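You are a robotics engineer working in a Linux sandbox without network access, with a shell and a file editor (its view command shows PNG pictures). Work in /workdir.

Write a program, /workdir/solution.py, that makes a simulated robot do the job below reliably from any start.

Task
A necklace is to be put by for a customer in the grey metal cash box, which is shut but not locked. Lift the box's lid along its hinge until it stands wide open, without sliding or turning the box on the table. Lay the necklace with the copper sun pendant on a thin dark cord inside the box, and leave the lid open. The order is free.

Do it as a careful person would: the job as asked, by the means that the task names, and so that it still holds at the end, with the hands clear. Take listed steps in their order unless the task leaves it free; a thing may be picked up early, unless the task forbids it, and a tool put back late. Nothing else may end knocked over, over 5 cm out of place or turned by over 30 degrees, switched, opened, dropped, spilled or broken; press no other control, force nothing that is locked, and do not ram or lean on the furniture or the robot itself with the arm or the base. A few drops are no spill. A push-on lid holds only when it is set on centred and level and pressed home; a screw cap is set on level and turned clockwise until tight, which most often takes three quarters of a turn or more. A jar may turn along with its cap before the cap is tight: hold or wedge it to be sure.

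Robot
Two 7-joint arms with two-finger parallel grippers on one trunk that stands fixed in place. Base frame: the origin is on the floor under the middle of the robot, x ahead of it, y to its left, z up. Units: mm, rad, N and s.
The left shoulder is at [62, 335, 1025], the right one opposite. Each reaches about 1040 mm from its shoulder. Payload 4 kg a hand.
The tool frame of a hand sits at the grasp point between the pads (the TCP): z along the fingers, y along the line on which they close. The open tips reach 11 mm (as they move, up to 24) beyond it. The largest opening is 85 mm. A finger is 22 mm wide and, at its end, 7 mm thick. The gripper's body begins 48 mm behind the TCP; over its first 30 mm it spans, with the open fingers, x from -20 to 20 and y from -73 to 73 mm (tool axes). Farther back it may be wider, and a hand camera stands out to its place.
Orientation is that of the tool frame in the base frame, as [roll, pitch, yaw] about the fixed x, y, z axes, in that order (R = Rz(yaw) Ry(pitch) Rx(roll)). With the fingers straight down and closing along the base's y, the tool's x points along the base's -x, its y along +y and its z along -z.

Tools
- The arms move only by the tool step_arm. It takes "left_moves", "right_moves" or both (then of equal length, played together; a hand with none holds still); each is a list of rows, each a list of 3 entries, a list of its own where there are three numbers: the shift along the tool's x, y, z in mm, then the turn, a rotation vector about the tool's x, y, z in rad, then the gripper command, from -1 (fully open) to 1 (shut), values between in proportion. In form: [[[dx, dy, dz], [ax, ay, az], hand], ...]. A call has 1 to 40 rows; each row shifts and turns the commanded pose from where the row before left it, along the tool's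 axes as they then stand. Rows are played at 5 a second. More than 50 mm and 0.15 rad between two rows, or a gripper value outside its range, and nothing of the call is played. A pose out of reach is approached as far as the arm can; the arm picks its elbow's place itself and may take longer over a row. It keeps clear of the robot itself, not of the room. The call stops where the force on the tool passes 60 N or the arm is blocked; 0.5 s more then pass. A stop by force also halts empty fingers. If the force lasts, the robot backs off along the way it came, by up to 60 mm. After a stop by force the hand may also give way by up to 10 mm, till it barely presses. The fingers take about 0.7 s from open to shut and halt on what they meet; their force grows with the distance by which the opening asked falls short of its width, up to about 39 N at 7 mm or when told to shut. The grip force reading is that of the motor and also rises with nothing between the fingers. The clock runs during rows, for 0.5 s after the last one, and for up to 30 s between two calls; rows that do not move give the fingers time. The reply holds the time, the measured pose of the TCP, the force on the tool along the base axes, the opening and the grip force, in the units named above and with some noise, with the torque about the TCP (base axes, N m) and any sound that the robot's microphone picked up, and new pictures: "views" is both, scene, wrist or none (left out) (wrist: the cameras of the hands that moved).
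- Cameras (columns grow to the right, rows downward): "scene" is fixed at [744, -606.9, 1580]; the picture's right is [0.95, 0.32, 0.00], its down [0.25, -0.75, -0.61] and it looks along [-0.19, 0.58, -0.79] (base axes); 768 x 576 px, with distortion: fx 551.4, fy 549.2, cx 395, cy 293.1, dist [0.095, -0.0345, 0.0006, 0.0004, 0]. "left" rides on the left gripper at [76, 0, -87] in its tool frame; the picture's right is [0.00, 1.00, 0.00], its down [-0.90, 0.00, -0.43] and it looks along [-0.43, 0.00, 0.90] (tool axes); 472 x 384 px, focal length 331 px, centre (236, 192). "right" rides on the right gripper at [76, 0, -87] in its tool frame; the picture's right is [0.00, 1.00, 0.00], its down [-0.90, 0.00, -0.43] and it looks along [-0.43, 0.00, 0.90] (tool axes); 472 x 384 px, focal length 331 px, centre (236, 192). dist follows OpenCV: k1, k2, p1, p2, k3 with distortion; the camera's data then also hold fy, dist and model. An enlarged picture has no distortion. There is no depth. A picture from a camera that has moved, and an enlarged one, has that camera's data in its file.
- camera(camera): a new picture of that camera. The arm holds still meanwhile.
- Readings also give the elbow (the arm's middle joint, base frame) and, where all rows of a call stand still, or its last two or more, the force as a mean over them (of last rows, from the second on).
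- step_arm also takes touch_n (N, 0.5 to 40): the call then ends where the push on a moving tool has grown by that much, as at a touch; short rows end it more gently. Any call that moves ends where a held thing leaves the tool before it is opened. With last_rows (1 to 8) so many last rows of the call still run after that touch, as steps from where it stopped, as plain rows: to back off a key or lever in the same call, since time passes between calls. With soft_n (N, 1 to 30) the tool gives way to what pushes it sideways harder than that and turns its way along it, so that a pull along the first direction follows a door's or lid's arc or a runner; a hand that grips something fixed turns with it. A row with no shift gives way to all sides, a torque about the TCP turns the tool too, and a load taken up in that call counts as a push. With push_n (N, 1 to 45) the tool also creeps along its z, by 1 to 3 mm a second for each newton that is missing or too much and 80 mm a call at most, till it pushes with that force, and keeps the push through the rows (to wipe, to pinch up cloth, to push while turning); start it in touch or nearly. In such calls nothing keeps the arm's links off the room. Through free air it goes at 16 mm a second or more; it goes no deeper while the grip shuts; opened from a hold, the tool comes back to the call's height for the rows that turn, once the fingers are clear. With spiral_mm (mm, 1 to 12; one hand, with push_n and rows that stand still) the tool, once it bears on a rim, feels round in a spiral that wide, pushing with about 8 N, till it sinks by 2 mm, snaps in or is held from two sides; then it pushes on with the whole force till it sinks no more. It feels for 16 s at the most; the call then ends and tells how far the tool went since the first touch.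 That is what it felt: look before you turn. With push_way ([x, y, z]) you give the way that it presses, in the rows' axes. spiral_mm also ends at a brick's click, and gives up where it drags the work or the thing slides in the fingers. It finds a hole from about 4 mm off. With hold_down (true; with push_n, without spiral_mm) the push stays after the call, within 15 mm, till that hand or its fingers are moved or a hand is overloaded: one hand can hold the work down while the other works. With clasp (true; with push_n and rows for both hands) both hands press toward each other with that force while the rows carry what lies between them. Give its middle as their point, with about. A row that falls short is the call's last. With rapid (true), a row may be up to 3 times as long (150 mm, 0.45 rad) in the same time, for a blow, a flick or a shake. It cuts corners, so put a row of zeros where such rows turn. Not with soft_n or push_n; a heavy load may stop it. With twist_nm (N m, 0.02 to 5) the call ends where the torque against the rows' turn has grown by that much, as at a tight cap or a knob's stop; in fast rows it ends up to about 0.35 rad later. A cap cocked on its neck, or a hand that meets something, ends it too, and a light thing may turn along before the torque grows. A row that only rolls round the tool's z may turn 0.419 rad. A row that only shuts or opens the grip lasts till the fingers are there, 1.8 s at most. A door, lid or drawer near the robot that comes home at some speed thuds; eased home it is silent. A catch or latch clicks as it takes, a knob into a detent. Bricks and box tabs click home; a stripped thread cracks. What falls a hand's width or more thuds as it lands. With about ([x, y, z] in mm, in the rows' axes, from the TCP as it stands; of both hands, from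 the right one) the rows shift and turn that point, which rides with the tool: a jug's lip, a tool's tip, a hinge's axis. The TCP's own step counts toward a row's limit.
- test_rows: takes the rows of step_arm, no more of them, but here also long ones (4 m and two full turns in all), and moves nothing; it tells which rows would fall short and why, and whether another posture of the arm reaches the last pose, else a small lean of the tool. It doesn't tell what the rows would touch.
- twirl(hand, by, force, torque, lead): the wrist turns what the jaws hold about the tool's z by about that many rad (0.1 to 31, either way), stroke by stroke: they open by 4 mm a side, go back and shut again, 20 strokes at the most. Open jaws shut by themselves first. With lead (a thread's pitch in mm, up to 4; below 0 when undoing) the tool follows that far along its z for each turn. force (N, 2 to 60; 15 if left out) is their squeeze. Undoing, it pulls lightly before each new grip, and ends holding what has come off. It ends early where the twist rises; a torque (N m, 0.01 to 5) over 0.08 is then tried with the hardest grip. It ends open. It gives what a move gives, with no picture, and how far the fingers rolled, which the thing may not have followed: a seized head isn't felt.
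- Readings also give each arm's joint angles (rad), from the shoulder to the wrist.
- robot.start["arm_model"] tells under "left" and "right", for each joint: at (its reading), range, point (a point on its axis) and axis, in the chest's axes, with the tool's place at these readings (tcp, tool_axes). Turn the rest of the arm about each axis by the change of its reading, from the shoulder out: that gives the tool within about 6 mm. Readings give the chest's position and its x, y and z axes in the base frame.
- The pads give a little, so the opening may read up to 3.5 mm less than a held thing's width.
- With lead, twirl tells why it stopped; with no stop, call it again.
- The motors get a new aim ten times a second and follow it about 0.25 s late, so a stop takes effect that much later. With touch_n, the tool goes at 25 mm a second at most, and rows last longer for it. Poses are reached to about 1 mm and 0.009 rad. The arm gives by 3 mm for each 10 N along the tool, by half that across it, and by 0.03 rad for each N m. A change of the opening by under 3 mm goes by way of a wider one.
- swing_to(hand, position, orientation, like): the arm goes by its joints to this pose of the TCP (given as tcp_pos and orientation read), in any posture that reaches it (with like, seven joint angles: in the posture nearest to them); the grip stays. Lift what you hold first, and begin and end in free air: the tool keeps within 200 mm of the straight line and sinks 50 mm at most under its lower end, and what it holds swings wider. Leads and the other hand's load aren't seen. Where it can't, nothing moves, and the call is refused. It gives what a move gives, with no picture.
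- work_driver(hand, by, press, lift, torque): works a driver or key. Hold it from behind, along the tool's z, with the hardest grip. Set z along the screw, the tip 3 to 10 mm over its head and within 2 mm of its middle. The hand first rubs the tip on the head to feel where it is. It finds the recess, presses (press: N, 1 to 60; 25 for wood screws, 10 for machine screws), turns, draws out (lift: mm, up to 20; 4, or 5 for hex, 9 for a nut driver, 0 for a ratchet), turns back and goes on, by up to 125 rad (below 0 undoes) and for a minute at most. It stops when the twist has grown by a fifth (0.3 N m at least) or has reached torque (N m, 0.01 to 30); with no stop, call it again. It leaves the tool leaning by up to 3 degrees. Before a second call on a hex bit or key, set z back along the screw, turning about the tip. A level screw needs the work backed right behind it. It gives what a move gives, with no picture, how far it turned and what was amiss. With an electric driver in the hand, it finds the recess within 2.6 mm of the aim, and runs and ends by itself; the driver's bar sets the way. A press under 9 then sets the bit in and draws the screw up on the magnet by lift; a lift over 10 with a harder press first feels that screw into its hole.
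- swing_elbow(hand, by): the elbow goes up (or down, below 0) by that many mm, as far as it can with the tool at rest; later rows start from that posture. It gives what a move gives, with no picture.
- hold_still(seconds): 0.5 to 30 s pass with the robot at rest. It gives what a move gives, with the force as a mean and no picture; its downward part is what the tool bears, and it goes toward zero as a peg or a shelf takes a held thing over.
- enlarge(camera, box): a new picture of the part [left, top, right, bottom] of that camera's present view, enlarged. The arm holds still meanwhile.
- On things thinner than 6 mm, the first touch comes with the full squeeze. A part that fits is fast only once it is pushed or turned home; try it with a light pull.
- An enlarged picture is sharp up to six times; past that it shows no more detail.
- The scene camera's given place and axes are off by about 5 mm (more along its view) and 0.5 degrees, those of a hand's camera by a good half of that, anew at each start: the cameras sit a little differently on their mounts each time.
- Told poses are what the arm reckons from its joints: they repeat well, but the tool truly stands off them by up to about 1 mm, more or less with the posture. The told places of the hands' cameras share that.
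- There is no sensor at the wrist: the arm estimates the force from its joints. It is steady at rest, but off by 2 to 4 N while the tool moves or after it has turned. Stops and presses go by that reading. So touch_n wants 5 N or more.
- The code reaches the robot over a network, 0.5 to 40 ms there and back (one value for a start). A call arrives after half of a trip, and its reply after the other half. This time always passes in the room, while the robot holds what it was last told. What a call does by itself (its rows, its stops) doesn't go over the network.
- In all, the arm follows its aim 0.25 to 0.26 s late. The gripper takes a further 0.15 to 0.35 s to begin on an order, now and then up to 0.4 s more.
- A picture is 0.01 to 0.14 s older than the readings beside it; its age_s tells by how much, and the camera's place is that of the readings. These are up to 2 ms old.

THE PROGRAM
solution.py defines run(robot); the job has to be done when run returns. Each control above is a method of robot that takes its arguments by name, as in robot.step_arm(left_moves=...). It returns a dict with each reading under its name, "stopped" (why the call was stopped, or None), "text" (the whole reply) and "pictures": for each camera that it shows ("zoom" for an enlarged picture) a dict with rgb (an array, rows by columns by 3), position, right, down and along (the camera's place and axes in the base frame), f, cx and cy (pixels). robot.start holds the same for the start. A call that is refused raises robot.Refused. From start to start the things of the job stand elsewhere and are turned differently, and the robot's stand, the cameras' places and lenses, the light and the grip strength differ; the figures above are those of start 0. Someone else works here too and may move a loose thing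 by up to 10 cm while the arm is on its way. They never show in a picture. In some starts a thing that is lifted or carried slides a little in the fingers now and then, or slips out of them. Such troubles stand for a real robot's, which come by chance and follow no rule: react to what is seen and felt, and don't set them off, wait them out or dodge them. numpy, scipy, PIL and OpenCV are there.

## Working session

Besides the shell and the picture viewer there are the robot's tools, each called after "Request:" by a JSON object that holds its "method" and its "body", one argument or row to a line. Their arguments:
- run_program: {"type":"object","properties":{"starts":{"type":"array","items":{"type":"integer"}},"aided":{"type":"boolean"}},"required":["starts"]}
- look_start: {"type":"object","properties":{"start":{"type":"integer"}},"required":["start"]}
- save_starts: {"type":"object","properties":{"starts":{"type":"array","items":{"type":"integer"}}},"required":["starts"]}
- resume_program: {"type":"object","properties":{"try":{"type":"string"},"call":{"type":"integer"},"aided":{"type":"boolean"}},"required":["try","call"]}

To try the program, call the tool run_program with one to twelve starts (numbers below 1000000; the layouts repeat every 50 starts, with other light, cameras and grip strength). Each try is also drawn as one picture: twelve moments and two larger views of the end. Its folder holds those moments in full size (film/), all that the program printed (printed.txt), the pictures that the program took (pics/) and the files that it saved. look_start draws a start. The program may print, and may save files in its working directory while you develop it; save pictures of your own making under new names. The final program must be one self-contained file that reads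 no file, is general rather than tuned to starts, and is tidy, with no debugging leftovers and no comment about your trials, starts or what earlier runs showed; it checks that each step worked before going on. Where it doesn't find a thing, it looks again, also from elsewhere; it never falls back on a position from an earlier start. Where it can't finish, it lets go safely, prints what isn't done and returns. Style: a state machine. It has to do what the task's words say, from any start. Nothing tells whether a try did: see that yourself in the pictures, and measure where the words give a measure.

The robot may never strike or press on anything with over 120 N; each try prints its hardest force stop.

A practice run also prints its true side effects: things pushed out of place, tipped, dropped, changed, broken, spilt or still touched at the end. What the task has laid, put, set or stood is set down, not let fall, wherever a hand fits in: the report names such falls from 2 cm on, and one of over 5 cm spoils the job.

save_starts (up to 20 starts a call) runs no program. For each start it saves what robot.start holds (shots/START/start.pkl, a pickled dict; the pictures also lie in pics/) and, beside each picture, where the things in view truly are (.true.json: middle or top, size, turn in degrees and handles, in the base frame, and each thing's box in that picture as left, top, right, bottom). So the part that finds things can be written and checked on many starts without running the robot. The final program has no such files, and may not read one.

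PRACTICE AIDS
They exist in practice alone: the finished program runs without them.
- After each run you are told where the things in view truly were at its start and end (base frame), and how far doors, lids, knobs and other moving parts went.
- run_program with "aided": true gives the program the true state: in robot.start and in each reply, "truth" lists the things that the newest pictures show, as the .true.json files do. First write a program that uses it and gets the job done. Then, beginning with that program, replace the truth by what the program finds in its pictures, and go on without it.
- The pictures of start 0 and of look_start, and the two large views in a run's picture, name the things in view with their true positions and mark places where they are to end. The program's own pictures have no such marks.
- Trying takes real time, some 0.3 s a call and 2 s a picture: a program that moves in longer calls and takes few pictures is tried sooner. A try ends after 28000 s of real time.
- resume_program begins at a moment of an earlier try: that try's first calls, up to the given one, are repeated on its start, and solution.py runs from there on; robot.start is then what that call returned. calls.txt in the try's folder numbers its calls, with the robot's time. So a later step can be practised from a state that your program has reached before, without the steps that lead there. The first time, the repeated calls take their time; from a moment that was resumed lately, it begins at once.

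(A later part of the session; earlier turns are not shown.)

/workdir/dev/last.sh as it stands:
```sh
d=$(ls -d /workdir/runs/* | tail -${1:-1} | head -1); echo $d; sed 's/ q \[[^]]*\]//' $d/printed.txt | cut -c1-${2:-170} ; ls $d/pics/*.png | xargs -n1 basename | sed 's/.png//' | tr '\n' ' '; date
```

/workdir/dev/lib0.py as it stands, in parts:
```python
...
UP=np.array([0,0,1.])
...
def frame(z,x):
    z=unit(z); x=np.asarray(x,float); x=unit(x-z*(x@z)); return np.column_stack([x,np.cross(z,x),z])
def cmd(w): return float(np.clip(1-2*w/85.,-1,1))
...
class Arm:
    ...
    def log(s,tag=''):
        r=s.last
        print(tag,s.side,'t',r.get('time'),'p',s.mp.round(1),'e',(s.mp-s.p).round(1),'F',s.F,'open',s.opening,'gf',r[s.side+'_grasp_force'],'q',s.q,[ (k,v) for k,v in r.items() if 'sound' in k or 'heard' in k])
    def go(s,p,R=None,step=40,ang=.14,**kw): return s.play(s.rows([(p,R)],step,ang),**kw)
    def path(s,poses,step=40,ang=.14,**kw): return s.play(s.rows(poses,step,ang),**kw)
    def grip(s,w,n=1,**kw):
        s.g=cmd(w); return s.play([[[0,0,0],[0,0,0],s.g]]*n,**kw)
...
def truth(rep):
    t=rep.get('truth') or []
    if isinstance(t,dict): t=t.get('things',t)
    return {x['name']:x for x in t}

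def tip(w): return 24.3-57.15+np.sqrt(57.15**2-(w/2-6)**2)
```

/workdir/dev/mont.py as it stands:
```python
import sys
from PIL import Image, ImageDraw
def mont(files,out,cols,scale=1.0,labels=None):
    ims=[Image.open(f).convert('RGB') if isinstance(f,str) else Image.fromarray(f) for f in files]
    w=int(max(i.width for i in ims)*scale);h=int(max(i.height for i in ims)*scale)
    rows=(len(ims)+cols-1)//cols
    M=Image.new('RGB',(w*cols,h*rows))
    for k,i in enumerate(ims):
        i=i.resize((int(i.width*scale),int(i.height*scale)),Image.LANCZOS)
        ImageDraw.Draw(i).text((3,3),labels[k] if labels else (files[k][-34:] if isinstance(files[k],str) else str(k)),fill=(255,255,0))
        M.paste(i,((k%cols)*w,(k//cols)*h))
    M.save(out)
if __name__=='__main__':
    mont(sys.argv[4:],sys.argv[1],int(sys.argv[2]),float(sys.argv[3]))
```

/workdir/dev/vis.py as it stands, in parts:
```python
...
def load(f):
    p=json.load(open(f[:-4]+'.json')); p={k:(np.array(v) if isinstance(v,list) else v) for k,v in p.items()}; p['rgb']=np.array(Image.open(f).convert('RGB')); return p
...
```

Request:
{"method": "resume_program", "body": {
  "try": "016_start4",
  "call": 36,
  "aided": true
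}}

```text
start 4: the program ran to its end; ended at 71 s after 13 calls; force stops 0; side effects: sun cord is still touched; picture: runs/017_start4/film.png
truly, at the start (base frame, mm): lid of the cash box middle [647.0, -345.0, 828.0], turned to -0.0 degrees (shut 0.0, open 100.0); copper sun necklace middle [691.0, 284.0, 753.0], turned -90.0 degrees; cash box middle [650.0, -347.0, 777.0], turned 55.0 degrees; turquoise shell pendant middle [580.0, 82.0, 757.0], turned -90.0 degrees; malachite sun pendant middle [585.0, 28.0, 758.0], turned -90.0 degrees; drop charm middle [577.0, 113.0, 756.0], turned -90.0 degrees; lapis sun pendant middle [585.0, -27.0, 758.0], turned -90.0 degrees; dolphin charm middle [586.0, 103.0, 756.0], turned -90.0 degrees; malachite stone charm middle [595.0, 67.0, 757.0], turned -90.0 degrees; green stone pendant middle [581.0, 135.0, 759.0], turned -90.0 degrees; linen liner middle [602.0, -2.0, 754.0], turned -90.0 degrees; shell charm middle [602.0, 98.0, 756.0], turned -90.0 degrees; linen liner middle [602.0, 100.0, 753.0], turned -90.0 degrees; seahorse charm middle [609.0, 108.0, 758.0], turned -90.0 degrees; copper sun charm middle [616.0, 85.0, 758.0], turned -90.0 degrees; cash box key middle [709.0, -380.0, 785.0], turned to 90.0 degrees (shut 0.0, open 90.0)
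truly, at the end (base frame, mm): lid of the cash box middle [647.0, -345.0, 828.0], turned to -0.0 degrees (shut 0.0, open 100.0); copper sun necklace middle [652.0, 220.0, 975.0], turned -102.0 degrees; cash box middle [650.0, -347.0, 777.0], turned 55.0 degrees; garnet sun pendant middle [626.0, -33.0, 758.0], turned -90.0 degrees; linen liner middle [602.0, -35.0, 754.0], turned -90.0 degrees; malachite sun pendant middle [585.0, -5.0, 758.0], turned -90.0 degrees; lapis sun pendant middle [585.0, -61.0, 758.0], turned -90.0 degrees; fish bead middle [626.0, 29.0, 757.0], turned -90.0 degrees; malachite stone charm middle [596.0, 34.0, 757.0], turned -90.0 degrees; turquoise shell pendant middle [580.0, 49.0, 757.0], turned -90.0 degrees; copper sun charm middle [616.0, 52.0, 758.0], turned -90.0 degrees; enamel charm middle [641.0, 45.0, 756.0], turned -90.0 degrees; rose quartz sun pendant middle [690.0, -4.0, 758.0], turned -90.0 degrees; shell charm middle [602.0, 65.0, 756.0], turned -90.0 degrees; linen liner middle [602.0, 66.0, 753.0], turned -90.0 degrees; dolphin charm middle [587.0, 69.0, 756.0], turned -90.0 degrees
truly, parts that move: lid of the cash box turns from 0 (shut) to 100 (open) degrees: -0 at the start, -0 to -0 on the way, -0 at the end; cash box key turns from 0 (shut) to 90 (open) degrees: 90 at the start, 90 to 90 on the way, 90 at the end
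swing right t 56.3 p [600.1 -30.1 900.4] e [ 0.1 -0.1  0.4] F [ 0.2  0.4 -1.1] open 85.1 gf 0.1 q [ 2.447 -1.744  1.491  1.758  1.098  0.543  0.665] []
 left t 57.7 p [607.8 293.1 830.3] e [-0.5 -0.6  0.3] F [ 0.3  1.  -0.9] open 5.9 gf 32.0 q [-0.497  1.45  -1.717  1.395  1.473  1.733  2.543] []
NECK ([680.0, 272.0, 795.0], [42.0, 253.0, 7.0], -101.0, 0)
 left t 59.5 p [608.  293.9 879.7] e [-0.3  0.2 -0.3] F [ 1.3  0.6 -1.1] open 5.9 gf 31.3 q [-0.492  1.342 -1.709  1.342  1.374  1.751  2.574] []
NECK ([667.0, 276.0, 820.0], [42.0, 253.0, 7.0], -101.0, 0)
 left t 61.5 p [608.4 293.8 949.9] e [ 0.1  0.1 -0.1] F [-0.1  0.7 -0.5] open 5.9 gf 31.1 q [-0.473  1.203 -1.695  1.23   1.253  1.798  2.639] []
NECK ([652.0, 281.0, 876.0], [42.0, 253.0, 7.0], -101.0, 0)
 left t 64.1 p [ 607.9  293.8 1050.2] e [-0.4  0.1  0.2] F [ 0.6 -0.4 -1.7] open 5.9 gf 31.6 q [-0.41   1.009 -1.611  0.993  1.1    1.894  2.784] []
NECK ([651.0, 281.0, 977.0], [42.0, 253.0, 7.0], -101.0, 0)
 left t 70.7 p [ 608.3  234.  1049.8] e [ 0.   0.3 -0.2] F [ 0.9  0.7 -0.7] open 5.9 gf 31.6 q [-0.286  1.    -1.566  0.96   1.082  1.88   2.707] []
NECK ([652.0, 220.0, 976.0], [42.0, 253.0, 7.0], -102.0, 0)
```

```bash
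cd /workdir && sh dev/last.sh 1 200; d=$(ls -d runs/* | tail -1); python3 dev/mont.py /tmp/m.png 3 0.9 $(ls $d/pics/*right.png | tail -6)
```

```text
/workdir/runs/017_start4
swing right t 56.3 p [600.1 -30.1 900.4] e [ 0.1 -0.1  0.4] F [ 0.2  0.4 -1.1] open 85.1 gf 0.1 []
 left t 57.7 p [607.8 293.1 830.3] e [-0.5 -0.6  0.3] F [ 0.3  1.  -0.9] open 5.9 gf 32.0 []
NECK ([680.0, 272.0, 795.0], [42.0, 253.0, 7.0], -101.0, 0)
 left t 59.5 p [608.  293.9 879.7] e [-0.3  0.2 -0.3] F [ 1.3  0.6 -1.1] open 5.9 gf 31.3 []
NECK ([667.0, 276.0, 820.0], [42.0, 253.0, 7.0], -101.0, 0)
 left t 61.5 p [608.4 293.8 949.9] e [ 0.1  0.1 -0.1] F [-0.1  0.7 -0.5] open 5.9 gf 31.1 []
NECK ([652.0, 281.0, 876.0], [42.0, 253.0, 7.0], -101.0, 0)
 left t 64.1 p [ 607.9  293.8 1050.2] e [-0.4  0.1  0.2] F [ 0.6 -0.4 -1.7] open 5.9 gf 31.6 []
NECK ([651.0, 281.0, 977.0], [42.0, 253.0, 7.0], -101.0, 0)
 left t 70.7 p [ 608.3  234.  1049.8] e [ 0.   0.3 -0.2] F [ 0.9  0.7 -0.7] open 5.9 gf 31.6 []
NECK ([652.0, 220.0, 976.0], [42.0, 253.0, 7.0], -102.0, 0)
046_left 049_left 049_scene 050_right 051_left 051_scene 052_right 053_left 053_scene 054_right 055_left 055_scene 056_right 059_right 060_left 060_scene 061_right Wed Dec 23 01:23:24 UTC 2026
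```

View /tmp/m.png

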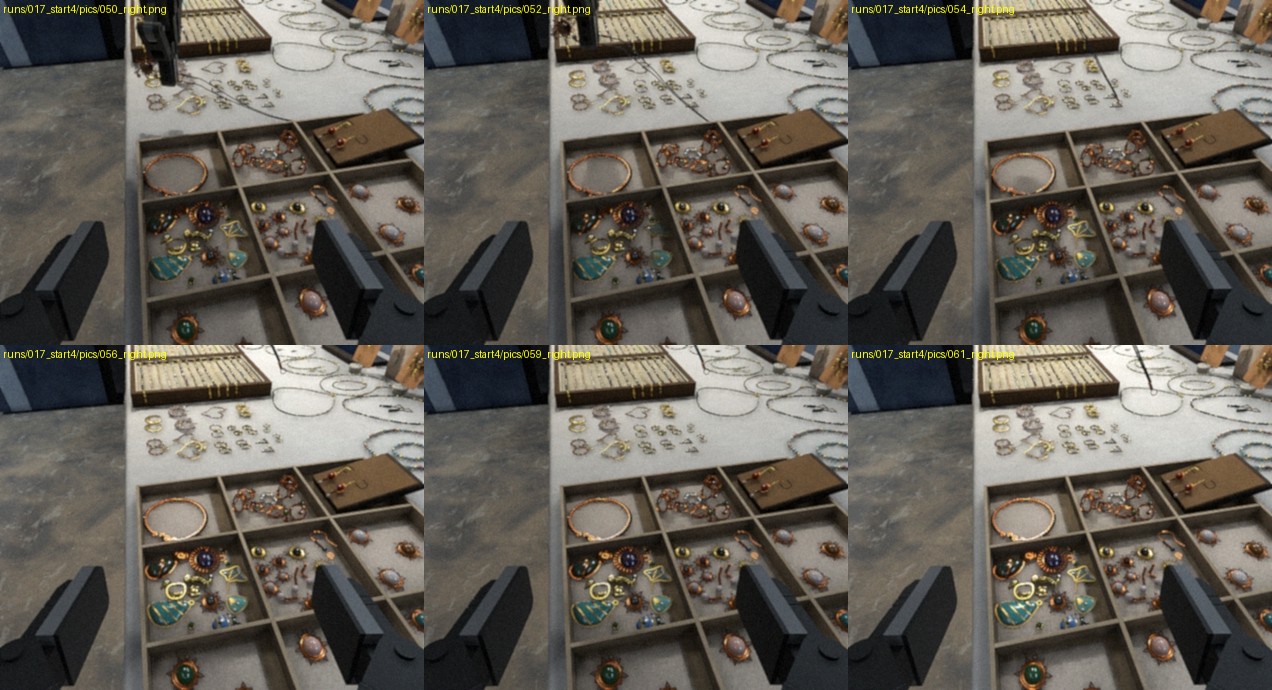

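```bash
cd /workdir && python3 - <<'E'
from PIL import Image
import sys; sys.path.insert(0,'dev')
from mont import mont
import numpy as np
fs=['049','051','053','055','060']
mont([np.array(Image.open(f'runs/017_start4/pics/{i}_scene.png').convert('RGB').crop((540,80,768,560))) for i in fs]+[np.array(Image.open(f'runs/017_start4/pics/060_left.png').convert('RGB').crop((122,0,350,384)))],'/tmp/m.png',6,1.0,fs+['l'])
E
python3 - <<'E'
import json
t=json.load(open('/workdir/shots/0/pics/000_scene.true.json'))
t=t if isinstance(t,list) else t.get('things',t)
for x in t:
    if 'neck' in x['name'] or 'cord' in x['name'] or 'cash' in x['name']: print(x)
E
```

```text
{'name': 'lid of the cash box', 'centre': [667.0, -242.0, 828.0], 'handles': [[666.0, -242.0, 849.0], [745.0, -245.0, 809.0]], 'moves': 'turns', 'axis': [-0.04, -1.0, 0.0], 'pivot': [590.0, -239.0, 805.0], 'now': -0.0, 'shut_open': [0.0, 100.0], 'box': [345, 325, 497, 510]}
{'name': 'copper sun necklace', 'centre': [691.0, 284.0, 753.0], 'size': [42.0, 253.0, 7.0], 'yaw': -90.0, 'tilt': 0, 'foot_top_z': [748.0, 758.0], 'box': [448, 194, 495, 212]}
{'name': 'cash box', 'centre': [671.0, -242.0, 777.0], 'size': [250.0, 159.0, 55.0], 'yaw': 88.0, 'tilt': 0, 'foot_top_z': [750.0, 805.0], 'box': [347, 367, 494, 521]}
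{'name': 'cash box key', 'centre': [738.0, -238.0, 785.0], 'handles': [[763.0, -246.0, 789.0]], 'moves': 'turns', 'axis': [-1.0, 0.04, 0.0], 'pivot': [741.0, -245.0, 789.0], 'now': 90.0, 'shut_open': [0.0, 90.0], 'box': [475, 430, 494, 446]}
```

View /tmp/m.png

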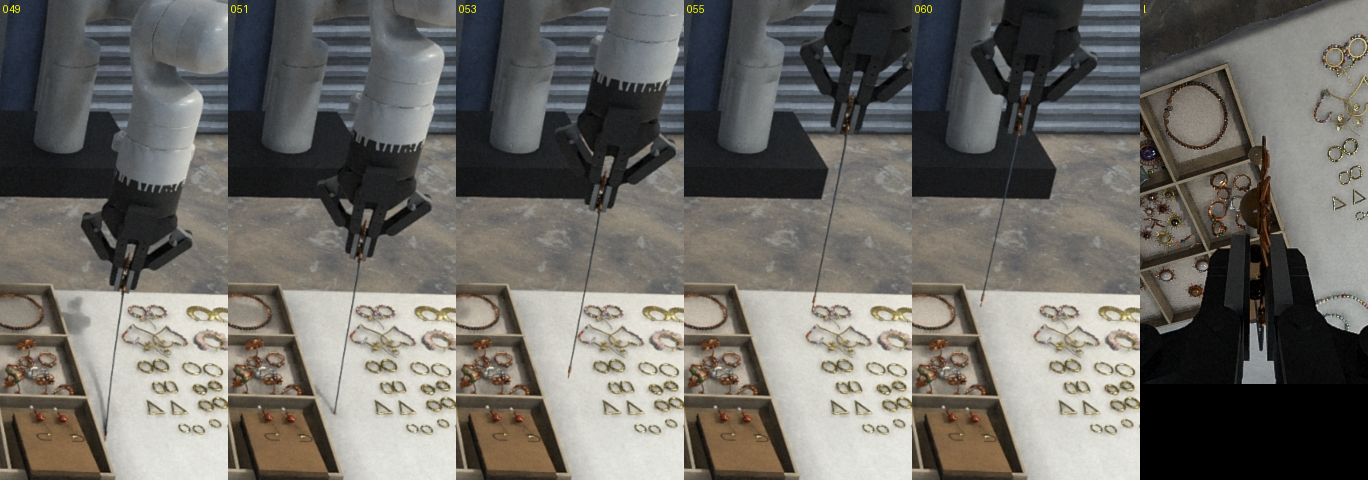

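```bash
cd /workdir && cat dev/lib0.py > solution.py && cat >> solution.py <<'E'
def run(robot):
    np.set_printoptions(suppress=True)
    L=Arm(robot,'left'); Arm.log=lambda s,tag='':None
    R=frame(-UP,[-1,0.02,0])
    L.g=cmd(16)
    L.go([650,279,830],R)
    for x,press in [(650,5),(650,3),(650,1.5),(658,0),(658,-1),(645,3),(654,3)]:
        c=np.array([x,279.2,774])
        L.go(c+[0,0,26],R)
        c[:2]-=(L.mp-L.p)[:2]*.7
        L.go(c+[0,0,-3],R,step=3,touch_n=5)
        z0=L.mp[2]
        L.go([*c[:2],774-press],R,views='wrist'); f0=L.F[2]
        L.grip(0,3,views='wrist'); a=(L.opening,L.last['left_grasp_force'],round(L.mp[2]-774,1),f0,L.F[2])
        r=L.go(c+[0,0,30],step=5,views='wrist')
        n=truth(r).get('copper sun necklace')
        print('TRIAL',x,press,'z0',round(z0-774,1),[float(k) for k in a],'lifted',L.opening,L.last['left_grasp_force'],n['centre'],n['yaw'])
        L.go(c+[0,0,1],step=5); L.grip(16); L.go(c+[0,0,26],R,step=10)
E
```

```text
(no output)
```

Request:
{"method": "run_program", "body": {
  "starts": [4],
  "aided": true
}}

```text
start 4: the program ran to its end; ended at 80 s after 57 calls; force stops 0; side effects: none; picture: runs/018_start4/film.png
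truly, at the start (base frame, mm): lid of the cash box middle [647.0, -345.0, 828.0], turned to -0.0 degrees (shut 0.0, open 100.0); copper sun necklace middle [691.0, 284.0, 753.0], turned -90.0 degrees; cash box middle [650.0, -347.0, 777.0], turned 55.0 degrees; turquoise shell pendant middle [580.0, 82.0, 757.0], turned -90.0 degrees; malachite sun pendant middle [585.0, 28.0, 758.0], turned -90.0 degrees; drop charm middle [577.0, 113.0, 756.0], turned -90.0 degrees; lapis sun pendant middle [585.0, -27.0, 758.0], turned -90.0 degrees; dolphin charm middle [586.0, 103.0, 756.0], turned -90.0 degrees; malachite stone charm middle [595.0, 67.0, 757.0], turned -90.0 degrees; green stone pendant middle [581.0, 135.0, 759.0], turned -90.0 degrees; linen liner middle [602.0, -2.0, 754.0], turned -90.0 degrees; shell charm middle [602.0, 98.0, 756.0], turned -90.0 degrees; linen liner middle [602.0, 100.0, 753.0], turned -90.0 degrees; seahorse charm middle [609.0, 108.0, 758.0], turned -90.0 degrees; copper sun charm middle [616.0, 85.0, 758.0], turned -90.0 degrees; cash box key middle [709.0, -380.0, 785.0], turned to 90.0 degrees (shut 0.0, open 90.0)
truly, at the end (base frame, mm): lid of the cash box middle [647.0, -345.0, 828.0], turned to -0.0 degrees (shut 0.0, open 100.0); copper sun necklace middle [688.0, 280.0, 753.0], turned -83.0 degrees; cash box middle [650.0, -347.0, 777.0], turned 55.0 degrees; wire heart earring middle [634.0, 318.0, 753.0], turned -90.0 degrees; oval hoop earring middle [691.0, 309.0, 752.0], turned -90.0 degrees; oval hoop earring middle [688.0, 328.0, 752.0], turned -90.0 degrees; jasper copper ring middle [690.0, 225.0, 757.0], turned -90.0 degrees; wide plain copper ring middle [677.0, 201.0, 765.0], turned -90.0 degrees; wire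 heart earring middle [633.0, 353.0, 752.0], turned -90.0 degrees; oblong hoop earring middle [726.0, 314.0, 751.0], turned -90.0 degrees; oblong hoop earring middle [723.0, 329.0, 751.0], turned -90.0 degrees; beaded ring earring middle [584.0, 328.0, 752.0], turned -90.0 degrees; amethyst copper ring middle [697.0, 198.0, 757.0], turned -90.0 degrees; moonstone silver ring middle [716.0, 211.0, 757.0], turned -90.0 degrees; large hoop earring middle [691.0, 363.0, 751.0], turned -90.0 degrees; linen liner middle [602.0, 202.0, 754.0], turned -90.0 degrees
truly, parts that move: lid of the cash box turns from 0 (shut) to 100 (open) degrees: -0 at the start, -0 to -0 on the way, -0 at the end; cash box key turns from 0 (shut) to 90 (open) degrees: 90 at the start, 90 to 90 on the way, 90 at the end
STOP d): the held thing left the tool; th
TRIAL 650 5 z0 -0.1 [2.4, 8.2, -0.2, 7.0, 6.8] lifted 0.0 26.5 [689.0, 282.0, 753.0] -84.0
STOP nd): the force on the tool changed b
STOP d): the held thing left the tool; th
TRIAL 650 3 z0 0.1 [1.5, 26.8, 0.2, 5.9, 6.4] lifted 0.0 24.7 [689.0, 281.0, 753.0] -83.0
STOP nd): the force on the tool changed b
TRIAL 650 1.5 z0 -0.4 [0.0, 26.6, 2.1, 2.4, 4.9] lifted 0.0 26.4 [688.0, 281.0, 753.0] -83.0
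STOP nd): the force on the tool changed b
STOP d): the held thing left the tool; th
TRIAL 658 0 z0 0.0 [0.0, 23.0, 1.8, 0.2, 3.2] lifted 0.0 26.7 [688.0, 281.0, 753.0] -83.0
STOP nd): the force on the tool changed b
STOP d): the held thing left the tool; th
TRIAL 658 -1 z0 -0.3 [0.0, 23.2, 1.8, 0.6, 2.2] lifted 0.0 26.4 [688.0, 281.0, 753.0] -83.0
STOP nd): the force on the tool changed b
STOP d): the held thing left the tool; th
TRIAL 645 3 z0 -0.1 [2.0, 27.3, -0.1, 6.9, 6.2] lifted 0.0 27.2 [688.0, 280.0, 753.0] -83.0
STOP nd): the force on the tool changed b
STOP d): the held thing left the tool; th
TRIAL 654 3 z0 0.0 [2.0, 27.3, -0.1, 4.5, 4.6] lifted 0.0 26.8 [688.0, 280.0, 753.0] -83.0
```

```bash
cd /workdir && cat > dev/crop.py <<'E'
# crop.py run pattern cols scale l t r b [slice]
from PIL import Image
import sys,glob; sys.path.insert(0,'/workdir/dev')
from mont import mont
import numpy as np
run,pat,cols,scale=sys.argv[1:5]; box=tuple(map(int,sys.argv[5:9]))
d=sorted(glob.glob('/workdir/runs/*'))[-1] if run=='last' else glob.glob(f'/workdir/runs/{run}*')[0]
fs=sorted(glob.glob(f'{d}/pics/*{pat}.png'))
if len(sys.argv)>9: fs=eval('fs['+sys.argv[9]+']')
mont([np.array(Image.open(f).convert('RGB').crop(box)) for f in fs],'/tmp/m.png',int(cols),float(scale),[f.split('/')[-1][:-4] for f in fs])
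E
python3 dev/crop.py last left 6 1.2 150 70 330 384 1:13
```

```text
(no output)
```

View /tmp/m.png

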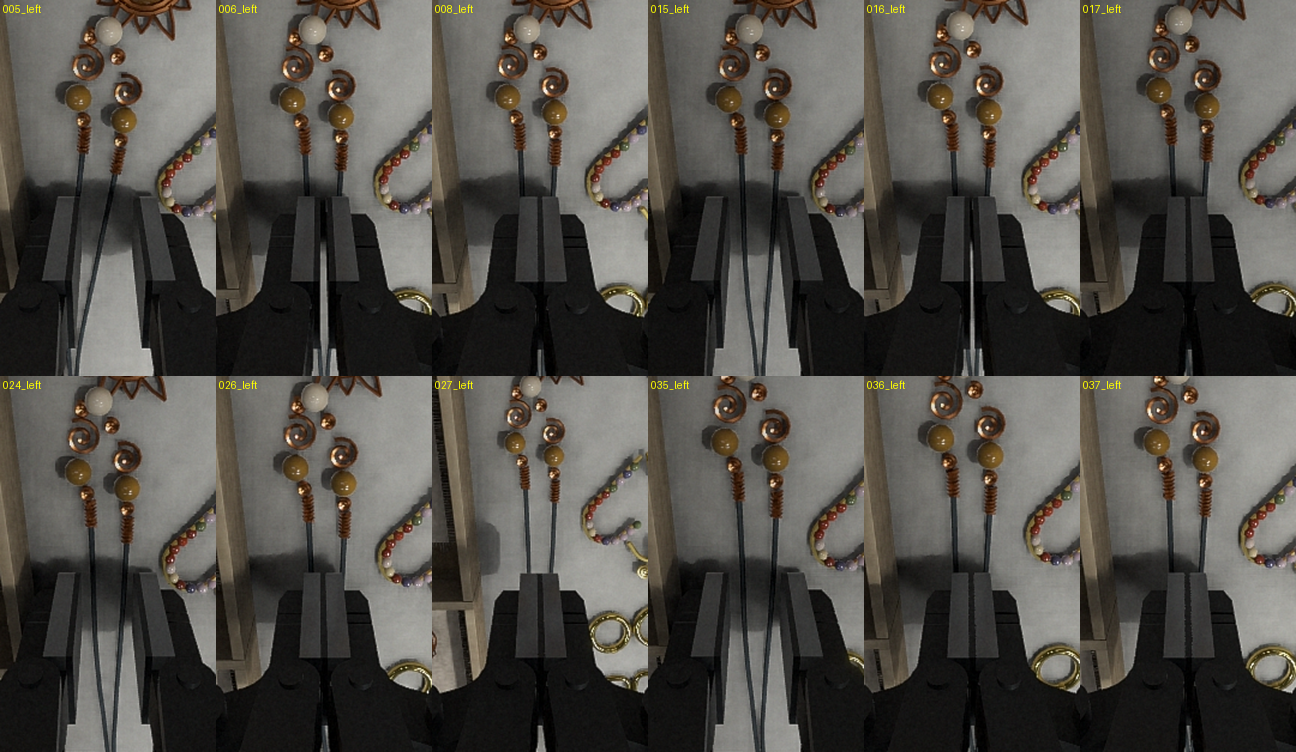

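```bash
cd /workdir && cat dev/lib0.py > solution.py && cat >> solution.py <<'E'
def run(robot):
    np.set_printoptions(suppress=True)
    L=Arm(robot,'left'); Arm.log=lambda s,tag='':None
    R=frame(-UP,[-1,0.02,0])
    L.g=cmd(16)
    L.go([650,279,830],R)
    for x,press,W in [(650,3,1.5),(650,3,1.0),(650,3,.4),(658,3,1.),(658,6,.4),(645,1,1),(665,3,1),(665,8,0)]:
        c=np.array([x,279.2,774])
        L.go(c+[0,0,26],R)
        c[:2]-=(L.mp-L.p)[:2]*.7
        L.go(c+[0,0,-3],R,step=3,touch_n=5)
        z0=L.mp[2]
        L.go([*c[:2],774-press],R); f0=L.F[2]
        L.grip(W,3); a=(L.opening,L.last['left_grasp_force'],round(L.mp[2]-774,1),f0,L.F[2])
        L.grip(W,5); a+=(L.opening,L.last['left_grasp_force'],L.F[2])
        r=L.go(c+[0,0,40],step=3,views='wrist')
        n=truth(r).get('copper sun necklace')
        print('TRIAL',x,press,W,'z0',round(z0-774,1),[float(k) for k in a],'lifted',round(L.mp[2]-774),L.opening,L.last['left_grasp_force'],n['centre'],n['yaw'])
        L.go(c+[0,0,1],step=5); L.grip(16); L.go(c+[0,0,26],R,step=10)
E
```

```text
(no output)
```

Request:
{"method": "run_program", "body": {
  "starts": [4],
  "aided": true
}}

```text
start 4: the program ran to its end; ended at 110 s after 73 calls; force stops 0; side effects: none; picture: runs/019_start4/film.png
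truly, at the start (base frame, mm): lid of the cash box middle [647.0, -345.0, 828.0], turned to -0.0 degrees (shut 0.0, open 100.0); copper sun necklace middle [691.0, 284.0, 753.0], turned -90.0 degrees; cash box middle [650.0, -347.0, 777.0], turned 55.0 degrees; turquoise shell pendant middle [580.0, 82.0, 757.0], turned -90.0 degrees; malachite sun pendant middle [585.0, 28.0, 758.0], turned -90.0 degrees; drop charm middle [577.0, 113.0, 756.0], turned -90.0 degrees; lapis sun pendant middle [585.0, -27.0, 758.0], turned -90.0 degrees; dolphin charm middle [586.0, 103.0, 756.0], turned -90.0 degrees; malachite stone charm middle [595.0, 67.0, 757.0], turned -90.0 degrees; green stone pendant middle [581.0, 135.0, 759.0], turned -90.0 degrees; linen liner middle [602.0, -2.0, 754.0], turned -90.0 degrees; shell charm middle [602.0, 98.0, 756.0], turned -90.0 degrees; linen liner middle [602.0, 100.0, 753.0], turned -90.0 degrees; seahorse charm middle [609.0, 108.0, 758.0], turned -90.0 degrees; copper sun charm middle [616.0, 85.0, 758.0], turned -90.0 degrees; cash box key middle [709.0, -380.0, 785.0], turned to 90.0 degrees (shut 0.0, open 90.0)
truly, at the end (base frame, mm): lid of the cash box middle [647.0, -345.0, 828.0], turned to -0.0 degrees (shut 0.0, open 100.0); copper sun necklace middle [689.0, 280.0, 753.0], turned -83.0 degrees; cash box middle [650.0, -347.0, 777.0], turned 55.0 degrees; oval hoop earring middle [691.0, 309.0, 752.0], turned -90.0 degrees; wire heart earring middle [634.0, 318.0, 753.0], turned -90.0 degrees; jasper copper ring middle [690.0, 225.0, 757.0], turned -90.0 degrees; oval hoop earring middle [688.0, 328.0, 752.0], turned -90.0 degrees; wide plain copper ring middle [677.0, 201.0, 765.0], turned -90.0 degrees; oblong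 hoop earring middle [726.0, 314.0, 751.0], turned -90.0 degrees; oblong hoop earring middle [723.0, 329.0, 751.0], turned -90.0 degrees; moonstone silver ring middle [716.0, 211.0, 757.0], turned -90.0 degrees; wire heart earring middle [633.0, 353.0, 752.0], turned -90.0 degrees; amethyst copper ring middle [697.0, 198.0, 757.0], turned -90.0 degrees; linen liner middle [711.0, 202.0, 754.0], turned -90.0 degrees; large hoop earring middle [691.0, 363.0, 751.0], turned -90.0 degrees; carnelian copper ring middle [738.0, 213.0, 766.0], turned -91.0 degrees
truly, parts that move: lid of the cash box turns from 0 (shut) to 100 (open) degrees: -0 at the start, -0 to -0 on the way, -0 at the end; cash box key turns from 0 (shut) to 90 (open) degrees: 90 at the start, 90 to 90 on the way, 90 at the end
STOP d): the held thing left the tool; th
STOP d): the held thing left the tool; th
TRIAL 650 3 1.5 z0 -0.1 [0.0, 23.3, 1.9, 3.8, 1.0, 0.0, 26.4, 0.4] lifted 40 0.0 26.6 [691.0, 281.0, 753.0] -84.0
STOP nd): the force on the tool changed b
STOP d): the held thing left the tool; th
TRIAL 650 3 1.0 z0 -0.2 [2.0, 26.3, 0.0, 5.3, 6.0, 2.0, 26.6, 6.2] lifted 2 0.0 26.5 [691.0, 281.0, 753.0] -83.0
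STOP nd): the force on the tool changed b
STOP d): the held thing left the tool; th
TRIAL 650 3 0.4 z0 0.0 [0.0, 26.4, 2.0, 6.4, 1.6, 0.0, 26.3, 1.1] lifted 39 0.0 26.6 [691.0, 279.0, 753.0] -83.0
STOP nd): the force on the tool changed b
STOP d): the held thing left the tool; th
TRIAL 658 3 1.0 z0 -0.1 [2.0, 27.2, -0.1, 4.2, 5.9, 2.0, 27.1, 6.7] lifted 2 0.0 18.4 [690.0, 282.0, 753.0] -83.0
STOP nd): the force on the tool changed b
STOP d): the held thing left the tool; th
TRIAL 658 6 0.4 z0 0.0 [2.4, 27.2, -0.3, 9.7, 7.7, 2.4, 27.8, 7.8] lifted 2 0.0 26.6 [689.0, 281.0, 753.0] -83.0
STOP nd): the force on the tool changed b
STOP d): the held thing left the tool; th
TRIAL 645 1 1 z0 0.0 [0.0, 26.4, 1.9, 1.9, -0.5, 0.0, 26.6, -1.7] lifted 40 0.0 26.6 [690.0, 280.0, 753.0] -83.0
STOP nd): the force on the tool changed b
STOP d): the held thing left the tool; th
TRIAL 665 3 1 z0 -0.1 [2.0, 27.0, -0.1, 5.0, 5.0, 2.0, 27.3, 5.2] lifted 2 0.0 25.3 [690.0, 281.0, 753.0] -83.0
STOP nd): the force on the tool changed b
STOP d): the held thing left the tool; th
TRIAL 665 8 0 z0 -0.1 [2.4, 27.0, -0.2, 13.9, 11.8, 2.4, 27.6, 11.8] lifted 2 0.0 24.1 [690.0, 280.0, 753.0] -83.0
STOP d): the held thing left the tool; th
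```

```bash
cd /workdir && cat dev/lib0.py > solution.py && cat >> solution.py <<'E'
def run(robot):
    np.set_printoptions(suppress=True)
    L=Arm(robot,'left'); Arm.log=lambda s,tag='':None
    R=frame(-UP,[-1,0.02,0])
    L.g=cmd(16)
    L.go([650,279,830],R)
    ok=[]
    for W in (5,4,3,2.6,2.3,2.15,2.05,1.9,1.7):
        L.grip(10); L.grip(W,4); print('AIR',W,L.opening,L.last['left_grasp_force'])
        if L.opening>.5: ok.append(W)
    m=min(ok)
    for x,press,W in [(650,3,m),(650,3,m+.5),(650,6,m),(658,3,m+1),(658,1,m)]:
        c=np.array([x,279.2,774])
        L.grip(16)
        L.go(c+[0,0,26],R)
        c[:2]-=(L.mp-L.p)[:2]*.7
        L.go(c+[0,0,-3],R,step=3,touch_n=5)
        z0=L.mp[2]
        L.go([*c[:2],774-press],R); f0=L.F[2]
        L.grip(W,3); a=(L.opening,L.last['left_grasp_force'],round(L.mp[2]-774,1),f0,L.F[2])
        L.grip(W,5); a+=(L.opening,L.last['left_grasp_force'],L.F[2])
        r=L.go(c+[0,0,40],step=3,views='wrist')
        n=truth(r).get('copper sun necklace')
        print('TRIAL',x,press,W,'z0',round(z0-774,1),[float(k) for k in a],'lifted',round(L.mp[2]-774),L.opening,L.last['left_grasp_force'],n['centre'],n['yaw'])
        L.go(c+[0,0,1],step=5); L.grip(16); L.go(c+[0,0,26],R,step=10)
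E
```

```text
(no output)
```

Request:
{"method": "run_program", "body": {
  "starts": [4],
  "aided": true
}}

```text
start 4: the program ran to its end; ended at 97 s after 69 calls; force stops 0; side effects: none; picture: runs/020_start4/film.png
truly, at the start (base frame, mm): lid of the cash box middle [647.0, -345.0, 828.0], turned to -0.0 degrees (shut 0.0, open 100.0); copper sun necklace middle [691.0, 284.0, 753.0], turned -90.0 degrees; cash box middle [650.0, -347.0, 777.0], turned 55.0 degrees; turquoise shell pendant middle [580.0, 82.0, 757.0], turned -90.0 degrees; malachite sun pendant middle [585.0, 28.0, 758.0], turned -90.0 degrees; drop charm middle [577.0, 113.0, 756.0], turned -90.0 degrees; lapis sun pendant middle [585.0, -27.0, 758.0], turned -90.0 degrees; dolphin charm middle [586.0, 103.0, 756.0], turned -90.0 degrees; malachite stone charm middle [595.0, 67.0, 757.0], turned -90.0 degrees; green stone pendant middle [581.0, 135.0, 759.0], turned -90.0 degrees; linen liner middle [602.0, -2.0, 754.0], turned -90.0 degrees; shell charm middle [602.0, 98.0, 756.0], turned -90.0 degrees; linen liner middle [602.0, 100.0, 753.0], turned -90.0 degrees; seahorse charm middle [609.0, 108.0, 758.0], turned -90.0 degrees; copper sun charm middle [616.0, 85.0, 758.0], turned -90.0 degrees; cash box key middle [709.0, -380.0, 785.0], turned to 90.0 degrees (shut 0.0, open 90.0)
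truly, at the end (base frame, mm): lid of the cash box middle [647.0, -345.0, 828.0], turned to -0.0 degrees (shut 0.0, open 100.0); copper sun necklace middle [684.0, 281.0, 753.0], turned -83.0 degrees; cash box middle [650.0, -347.0, 777.0], turned 55.0 degrees; wire heart earring middle [634.0, 318.0, 753.0], turned -90.0 degrees; oval hoop earring middle [691.0, 309.0, 752.0], turned -90.0 degrees; oval hoop earring middle [688.0, 328.0, 752.0], turned -90.0 degrees; jasper copper ring middle [690.0, 225.0, 757.0], turned -90.0 degrees; wide plain copper ring middle [677.0, 201.0, 765.0], turned -90.0 degrees; oblong hoop earring middle [726.0, 314.0, 751.0], turned -90.0 degrees; wire heart earring middle [633.0, 353.0, 752.0], turned -90.0 degrees; oblong hoop earring middle [723.0, 329.0, 751.0], turned -90.0 degrees; moonstone silver ring middle [716.0, 211.0, 757.0], turned -90.0 degrees; amethyst copper ring middle [697.0, 198.0, 757.0], turned -90.0 degrees; beaded ring earring middle [584.0, 328.0, 752.0], turned -90.0 degrees; large hoop earring middle [691.0, 363.0, 751.0], turned -90.0 degrees; linen liner middle [711.0, 202.0, 754.0], turned -90.0 degrees
truly, parts that move: lid of the cash box turns from 0 (shut) to 100 (open) degrees: -0 at the start, -0 to -0 on the way, -0 at the end; cash box key turns from 0 (shut) to 90 (open) degrees: 90 at the start, 90 to 90 on the way, 90 at the end
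AIR 5 5.3 0.1
AIR 4 4.0 0.1
AIR 3 2.4 0.1
AIR 2.6 2.9 0.0
AIR 2.3 2.0 0.0
AIR 2.15 1.5 0.0
AIR 2.05 2.4 0.0
AIR 1.9 2.4 0.0
AIR 1.7 2.4 0.1
STOP nd): the force on the tool changed b
STOP d): the held thing left the tool; th
TRIAL 650 3 1.7 z0 -0.2 [2.4, 9.6, -0.2, 5.1, 4.8, 2.4, 9.5, 4.8] lifted 5 1.1 0.1 [689.0, 281.0, 753.0] -84.0
STOP nd): the force on the tool changed b
STOP d): the held thing left the tool; th
TRIAL 650 3 2.2 z0 -0.1 [2.4, 9.7, -0.2, 6.5, 5.4, 2.4, 9.6, 5.4] lifted 3 1.1 0.1 [687.0, 280.0, 753.0] -83.0
STOP nd): the force on the tool changed b
STOP nd): the held thing left the tool; t
TRIAL 650 6 1.7 z0 -0.3 [2.4, 11.2, -0.3, 10.9, 9.8, 2.4, 11.4, 9.9] lifted 16 0.9 0.0 [685.0, 281.0, 753.0] -83.0
TRIAL 658 3 2.7 z0 0.0 [2.4, 7.8, -0.3, 3.6, 2.6, 2.4, 8.1, 2.4] lifted 41 2.4 8.3 [685.0, 281.0, 772.0] -83.0
STOP nd): the force on the tool changed b
STOP d): the held thing left the tool; th
TRIAL 658 1 1.7 z0 -0.1 [2.0, 11.4, 0.0, 2.0, 3.0, 2.0, 10.8, 3.1] lifted 2 1.5 0.1 [684.0, 281.0, 753.0] -83.0
```

```bash
cd /workdir && cat dev/lib0.py > solution.py && cat >> solution.py <<'E'
def run(robot):
    np.set_printoptions(suppress=True)
    L=Arm(robot,'left'); Arm.log=lambda s,tag='':None
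    R=frame(-UP,[-1,0.02,0])
    L.g=cmd(16)
    L.go([650,279,830],R)
    for x,press,W in [(655,3,6),(655,3,5),(655,3,4.5),(655,3,4),(655,3,3.5),(655,3,3),(655,3,2.6),(655,1,4),(655,1,3.5),(655,6,3.5),(655,6,3)]:
        c=np.array([x,279.2,774])
        L.go(c+[0,0,16],R)
        c[:2]-=(L.mp-L.p)[:2]*.7
        L.go([*c[:2],774-press],R,step=3); f0=L.F[2]
        L.grip(W,4); a=(L.opening,L.last['left_grasp_force'],round(L.mp[2]-774,1),f0,L.F[2])
        r=L.go(c+[0,0,45],step=3)
        r=L.grip(W,10,views='wrist')
        n=truth(r).get('copper sun necklace')
        print('TRIAL',x,press,W,[float(k) for k in a],'lifted',round(L.mp[2]-774),L.opening,L.last['left_grasp_force'],n['centre'],n['yaw'])
        L.go(c+[0,0,1],step=8); L.grip(16)
E
```

```text
(no output)
```

Request:
{"method": "run_program", "body": {
  "starts": [4],
  "aided": true
}}

```text
start 4: the program ran to its end; ended at 151 s after 78 calls; force stops 0; side effects: none; picture: runs/021_start4/film.png
truly, at the start (base frame, mm): lid of the cash box middle [647.0, -345.0, 828.0], turned to -0.0 degrees (shut 0.0, open 100.0); copper sun necklace middle [691.0, 284.0, 753.0], turned -90.0 degrees; cash box middle [650.0, -347.0, 777.0], turned 55.0 degrees; turquoise shell pendant middle [580.0, 82.0, 757.0], turned -90.0 degrees; malachite sun pendant middle [585.0, 28.0, 758.0], turned -90.0 degrees; drop charm middle [577.0, 113.0, 756.0], turned -90.0 degrees; lapis sun pendant middle [585.0, -27.0, 758.0], turned -90.0 degrees; dolphin charm middle [586.0, 103.0, 756.0], turned -90.0 degrees; malachite stone charm middle [595.0, 67.0, 757.0], turned -90.0 degrees; green stone pendant middle [581.0, 135.0, 759.0], turned -90.0 degrees; linen liner middle [602.0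, -2.0, 754.0], turned -90.0 degrees; shell charm middle [602.0, 98.0, 756.0], turned -90.0 degrees; linen liner middle [602.0, 100.0, 753.0], turned -90.0 degrees; seahorse charm middle [609.0, 108.0, 758.0], turned -90.0 degrees; copper sun charm middle [616.0, 85.0, 758.0], turned -90.0 degrees; cash box key middle [709.0, -380.0, 785.0], turned to 90.0 degrees (shut 0.0, open 90.0)
truly, at the end (base frame, mm): lid of the cash box middle [647.0, -345.0, 828.0], turned to -0.0 degrees (shut 0.0, open 100.0); copper sun necklace middle [684.0, 281.0, 753.0], turned -83.0 degrees; cash box middle [650.0, -347.0, 777.0], turned 55.0 degrees; wire heart earring middle [634.0, 318.0, 753.0], turned -90.0 degrees; oval hoop earring middle [691.0, 309.0, 752.0], turned -90.0 degrees; oval hoop earring middle [688.0, 328.0, 752.0], turned -90.0 degrees; jasper copper ring middle [690.0, 225.0, 757.0], turned -90.0 degrees; wide plain copper ring middle [677.0, 201.0, 765.0], turned -90.0 degrees; wire heart earring middle [633.0, 353.0, 752.0], turned -90.0 degrees; oblong hoop earring middle [726.0, 314.0, 751.0], turned -90.0 degrees; oblong hoop earring middle [723.0, 329.0, 751.0], turned -90.0 degrees; beaded ring earring middle [584.0, 328.0, 752.0], turned -90.0 degrees; moonstone silver ring middle [716.0, 211.0, 757.0], turned -90.0 degrees; amethyst copper ring middle [697.0, 198.0, 757.0], turned -90.0 degrees; large hoop earring middle [691.0, 363.0, 751.0], turned -90.0 degrees; linen liner middle [602.0, 202.0, 754.0], turned -90.0 degrees
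truly, parts that move: lid of the cash box turns from 0 (shut) to 100 (open) degrees: -0 at the start, -0 to -0 on the way, -0 at the end; cash box key turns from 0 (shut) to 90 (open) degrees: 90 at the start, 90 to 90 on the way, 90 at the end
TRIAL 655 3 6 [6.4, 0.8, 0.0, 5.7, 5.7] lifted 46 6.4 0.1 [691.0, 285.0, 753.0] -90.0
TRIAL 655 3 5 [5.5, 0.7, 0.1, 5.5, 5.6] lifted 46 5.3 0.1 [691.0, 286.0, 753.0] -90.0
TRIAL 655 3 4.5 [4.8, 0.2, -0.3, 4.8, 5.2] lifted 46 4.8 0.2 [690.0, 285.0, 753.0] -89.0
TRIAL 655 3 4 [3.3, 0.1, -0.1, 3.4, 4.0] lifted 46 3.3 0.1 [690.0, 282.0, 753.0] -86.0
STOP d): the held thing left the tool; th
TRIAL 655 3 3.5 [2.0, 25.3, -0.1, 3.9, 5.0] lifted 3 4.0 0.1 [689.0, 281.0, 753.0] -84.0
TRIAL 655 3 3 [2.4, 7.3, -0.2, 5.1, 4.2] lifted 45 2.4 7.9 [688.0, 279.0, 774.0] -82.0
TRIAL 655 3 2.6 [2.4, 0.5, 0.1, 5.1, 4.6] lifted 46 2.4 0.0 [688.0, 281.0, 753.0] -83.0
TRIAL 655 1 4 [3.3, 0.1, 0.1, 0.9, 0.9] lifted 47 3.3 0.2 [688.0, 281.0, 753.0] -83.0
TRIAL 655 1 3.5 [4.0, 0.0, 0.9, 1.5, 1.3] lifted 48 4.0 0.0 [688.0, 281.0, 753.0] -83.0
STOP d): the held thing left the tool; th
TRIAL 655 6 3.5 [2.4, 22.0, -0.1, 6.6, 6.4] lifted 2 4.0 0.0 [687.0, 281.0, 753.0] -83.0
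TRIAL 655 6 3 [2.4, 8.7, -0.3, 12.2, 10.9] lifted 39 2.4 8.6 [682.0, 280.0, 770.0] -83.0
```

```bash
cd /workdir && cat dev/lib0.py > solution.py && cat >> solution.py <<'E'
def run(robot):
    np.set_printoptions(suppress=True)
    L=Arm(robot,'left'); Arm.log=lambda s,tag='':None
    R=frame(-UP,[-1,0.02,0])
    L.g=cmd(42)
    L.go([580,286,830],R)
    for W in (31,29,27,26,25,24,23,22):
        c=np.array([580,286,750+tip(W)-.3])
        L.go(c+[0,0,14],R)
        L.go(c-[0,0,3],R,step=3); f0=L.F[2]
        L.grip(W,4); a=(L.opening,L.last['left_grasp_force'],round(L.mp[2]-c[2],1),f0,L.F[2])
        if a[1]>3:
            r=L.go(c+[0,0,25],step=3)
            r=L.grip(W,10,views='wrist')
            n=truth(r).get('copper sun necklace')
            print('TRIAL',W,[float(k) for k in a],'lifted',round(L.mp[2]-774),L.opening,L.last['left_grasp_force'],n['centre'],n['yaw'])
            L.go(c+[0,0,1],step=8)
        else: print('TRIAL',W,[float(k) for k in a])
        L.grip(42)
E
```

```text
(no output)
```

Request:
{"method": "resume_program", "body": {
  "try": "015_start4",
  "call": 17,
  "aided": true
}}

```text
start 4: the program ran to its end; ended at 82 s after 42 calls; force stops 0; side effects: none; picture: runs/022_start4/film.png
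truly, at the start (base frame, mm): lid of the cash box middle [647.0, -345.0, 828.0], turned to -0.0 degrees (shut 0.0, open 100.0); copper sun necklace middle [691.0, 284.0, 753.0], turned -90.0 degrees; cash box middle [650.0, -347.0, 777.0], turned 55.0 degrees; turquoise shell pendant middle [580.0, 82.0, 757.0], turned -90.0 degrees; malachite sun pendant middle [585.0, 28.0, 758.0], turned -90.0 degrees; drop charm middle [577.0, 113.0, 756.0], turned -90.0 degrees; lapis sun pendant middle [585.0, -27.0, 758.0], turned -90.0 degrees; dolphin charm middle [586.0, 103.0, 756.0], turned -90.0 degrees; malachite stone charm middle [595.0, 67.0, 757.0], turned -90.0 degrees; green stone pendant middle [581.0, 135.0, 759.0], turned -90.0 degrees; linen liner middle [602.0, -2.0, 754.0], turned -90.0 degrees; shell charm middle [602.0, 98.0, 756.0], turned -90.0 degrees; linen liner middle [602.0, 100.0, 753.0], turned -90.0 degrees; seahorse charm middle [609.0, 108.0, 758.0], turned -90.0 degrees; copper sun charm middle [616.0, 85.0, 758.0], turned -90.0 degrees; cash box key middle [709.0, -380.0, 785.0], turned to 90.0 degrees (shut 0.0, open 90.0)
truly, at the end (base frame, mm): lid of the cash box middle [647.0, -345.0, 828.0], turned to -0.0 degrees (shut 0.0, open 100.0); copper sun necklace middle [691.0, 279.0, 753.0], turned -88.0 degrees; cash box middle [650.0, -347.0, 777.0], turned 55.0 degrees; beaded ring earring middle [584.0, 328.0, 752.0], turned -90.0 degrees; wire heart earring middle [634.0, 318.0, 753.0], turned -90.0 degrees; beaded ring earring middle [583.0, 355.0, 752.0], turned -90.0 degrees; wire heart earring middle [633.0, 353.0, 752.0], turned -90.0 degrees; oval hoop earring middle [691.0, 309.0, 752.0], turned -90.0 degrees; oval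 hoop earring middle [688.0, 328.0, 752.0], turned -90.0 degrees; linen liner middle [602.0, 169.0, 754.0], turned -90.0 degrees; copper bangle middle [597.0, 166.0, 756.0], turned -90.0 degrees; fluted hoop earring middle [586.0, 410.0, 751.0], turned -90.0 degrees; rose quartz earring middle [643.0, 405.0, 754.0], turned -90.0 degrees; large hoop earring middle [691.0, 363.0, 751.0], turned -90.0 degrees; jasper copper ring middle [690.0, 192.0, 757.0], turned -90.0 degrees; oblong hoop earring middle [726.0, 314.0, 751.0], turned -90.0 degrees
truly, parts that move: lid of the cash box turns from 0 (shut) to 100 (open) degrees: -0 at the start, -0 to -0 on the way, -0 at the end; cash box key turns from 0 (shut) to 90 (open) degrees: 90 at the start, 90 to 90 on the way, 90 at the end
TRIAL 31 [31.2, 1.0, -0.3, 5.0, 7.4]
TRIAL 29 [28.8, 1.1, -0.5, 4.2, 7.4]
TRIAL 27 [27.3, 1.2, -0.2, 4.1, 5.6]
TRIAL 26 [26.8, 1.9, -0.4, 2.5, 5.2]
TRIAL 25 [26.0, 2.3, -0.5, 2.4, 4.4]
STOP d): the held thing left the tool; th
TRIAL 24 [25.3, 3.9, -0.2, 1.6, 3.9] lifted 1 23.5 0.0 [691.0, 279.0, 753.0] -88.0
STOP d): the held thing left the tool; th
TRIAL 23 [25.5, 6.0, -0.1, 3.4, 6.4] lifted 2 23.1 0.1 [691.0, 279.0, 753.0] -88.0
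STOP d): the held thing left the tool; th
TRIAL 22 [24.9, 7.8, -0.1, 3.4, 6.0] lifted 3 21.6 0.1 [691.0, 279.0, 753.0] -88.0
```

```bash
cd /workdir && cat dev/lib0.py > solution.py && cat >> solution.py <<'E'
def run(robot):
    np.set_printoptions(suppress=True)
    L=Arm(robot,'left'); Arm.log=lambda s,tag='':None
    R=frame(-UP,[-1,0.02,0])
    L.g=cmd(30)
    L.go([610,280,830],R)
    for x,y,ang,h in [(612,278,80,-2),(612,278,80,2),(612,278,80,3.5),(620,277,80,-2),(628,276,80,-2),(636,275,80,-2),(604,279,80,-2),(614,278,65,-2)]:
        d=np.array([np.cos(np.radians(ang)),np.sin(np.radians(ang)),0]); R=frame(-UP,np.cross(UP,d))
        c=np.array([x,y,773.9])
        L.go(c+[0,0,14],R)
        L.go(c+[0,0,h],R,step=3); log=[]
        for W in (23,19.8,16.6,13.4,10.2,7):
            L.grip(W,2); log.append((W,L.opening,L.last['left_grasp_force'],round(float(L.mp[2]-c[2]),1)))
            if log[-1][2]>3: break
        print('TRIAL',x,ang,h,log[-3:])
        if log[-1][2]>3:
            r=L.go(c+[0,0,25],step=3)
            r=L.grip(W,10,views='wrist')
            n=truth(r).get('copper sun necklace')
            print('   lifted',round(L.mp[2]-774),L.opening,L.last['left_grasp_force'],n['centre'],n['yaw'])
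            L.go(c+[0,0,1],step=8)
        L.grip(30); L.go(c+[0,0,14],R)
E
```

```text
(no output)
```

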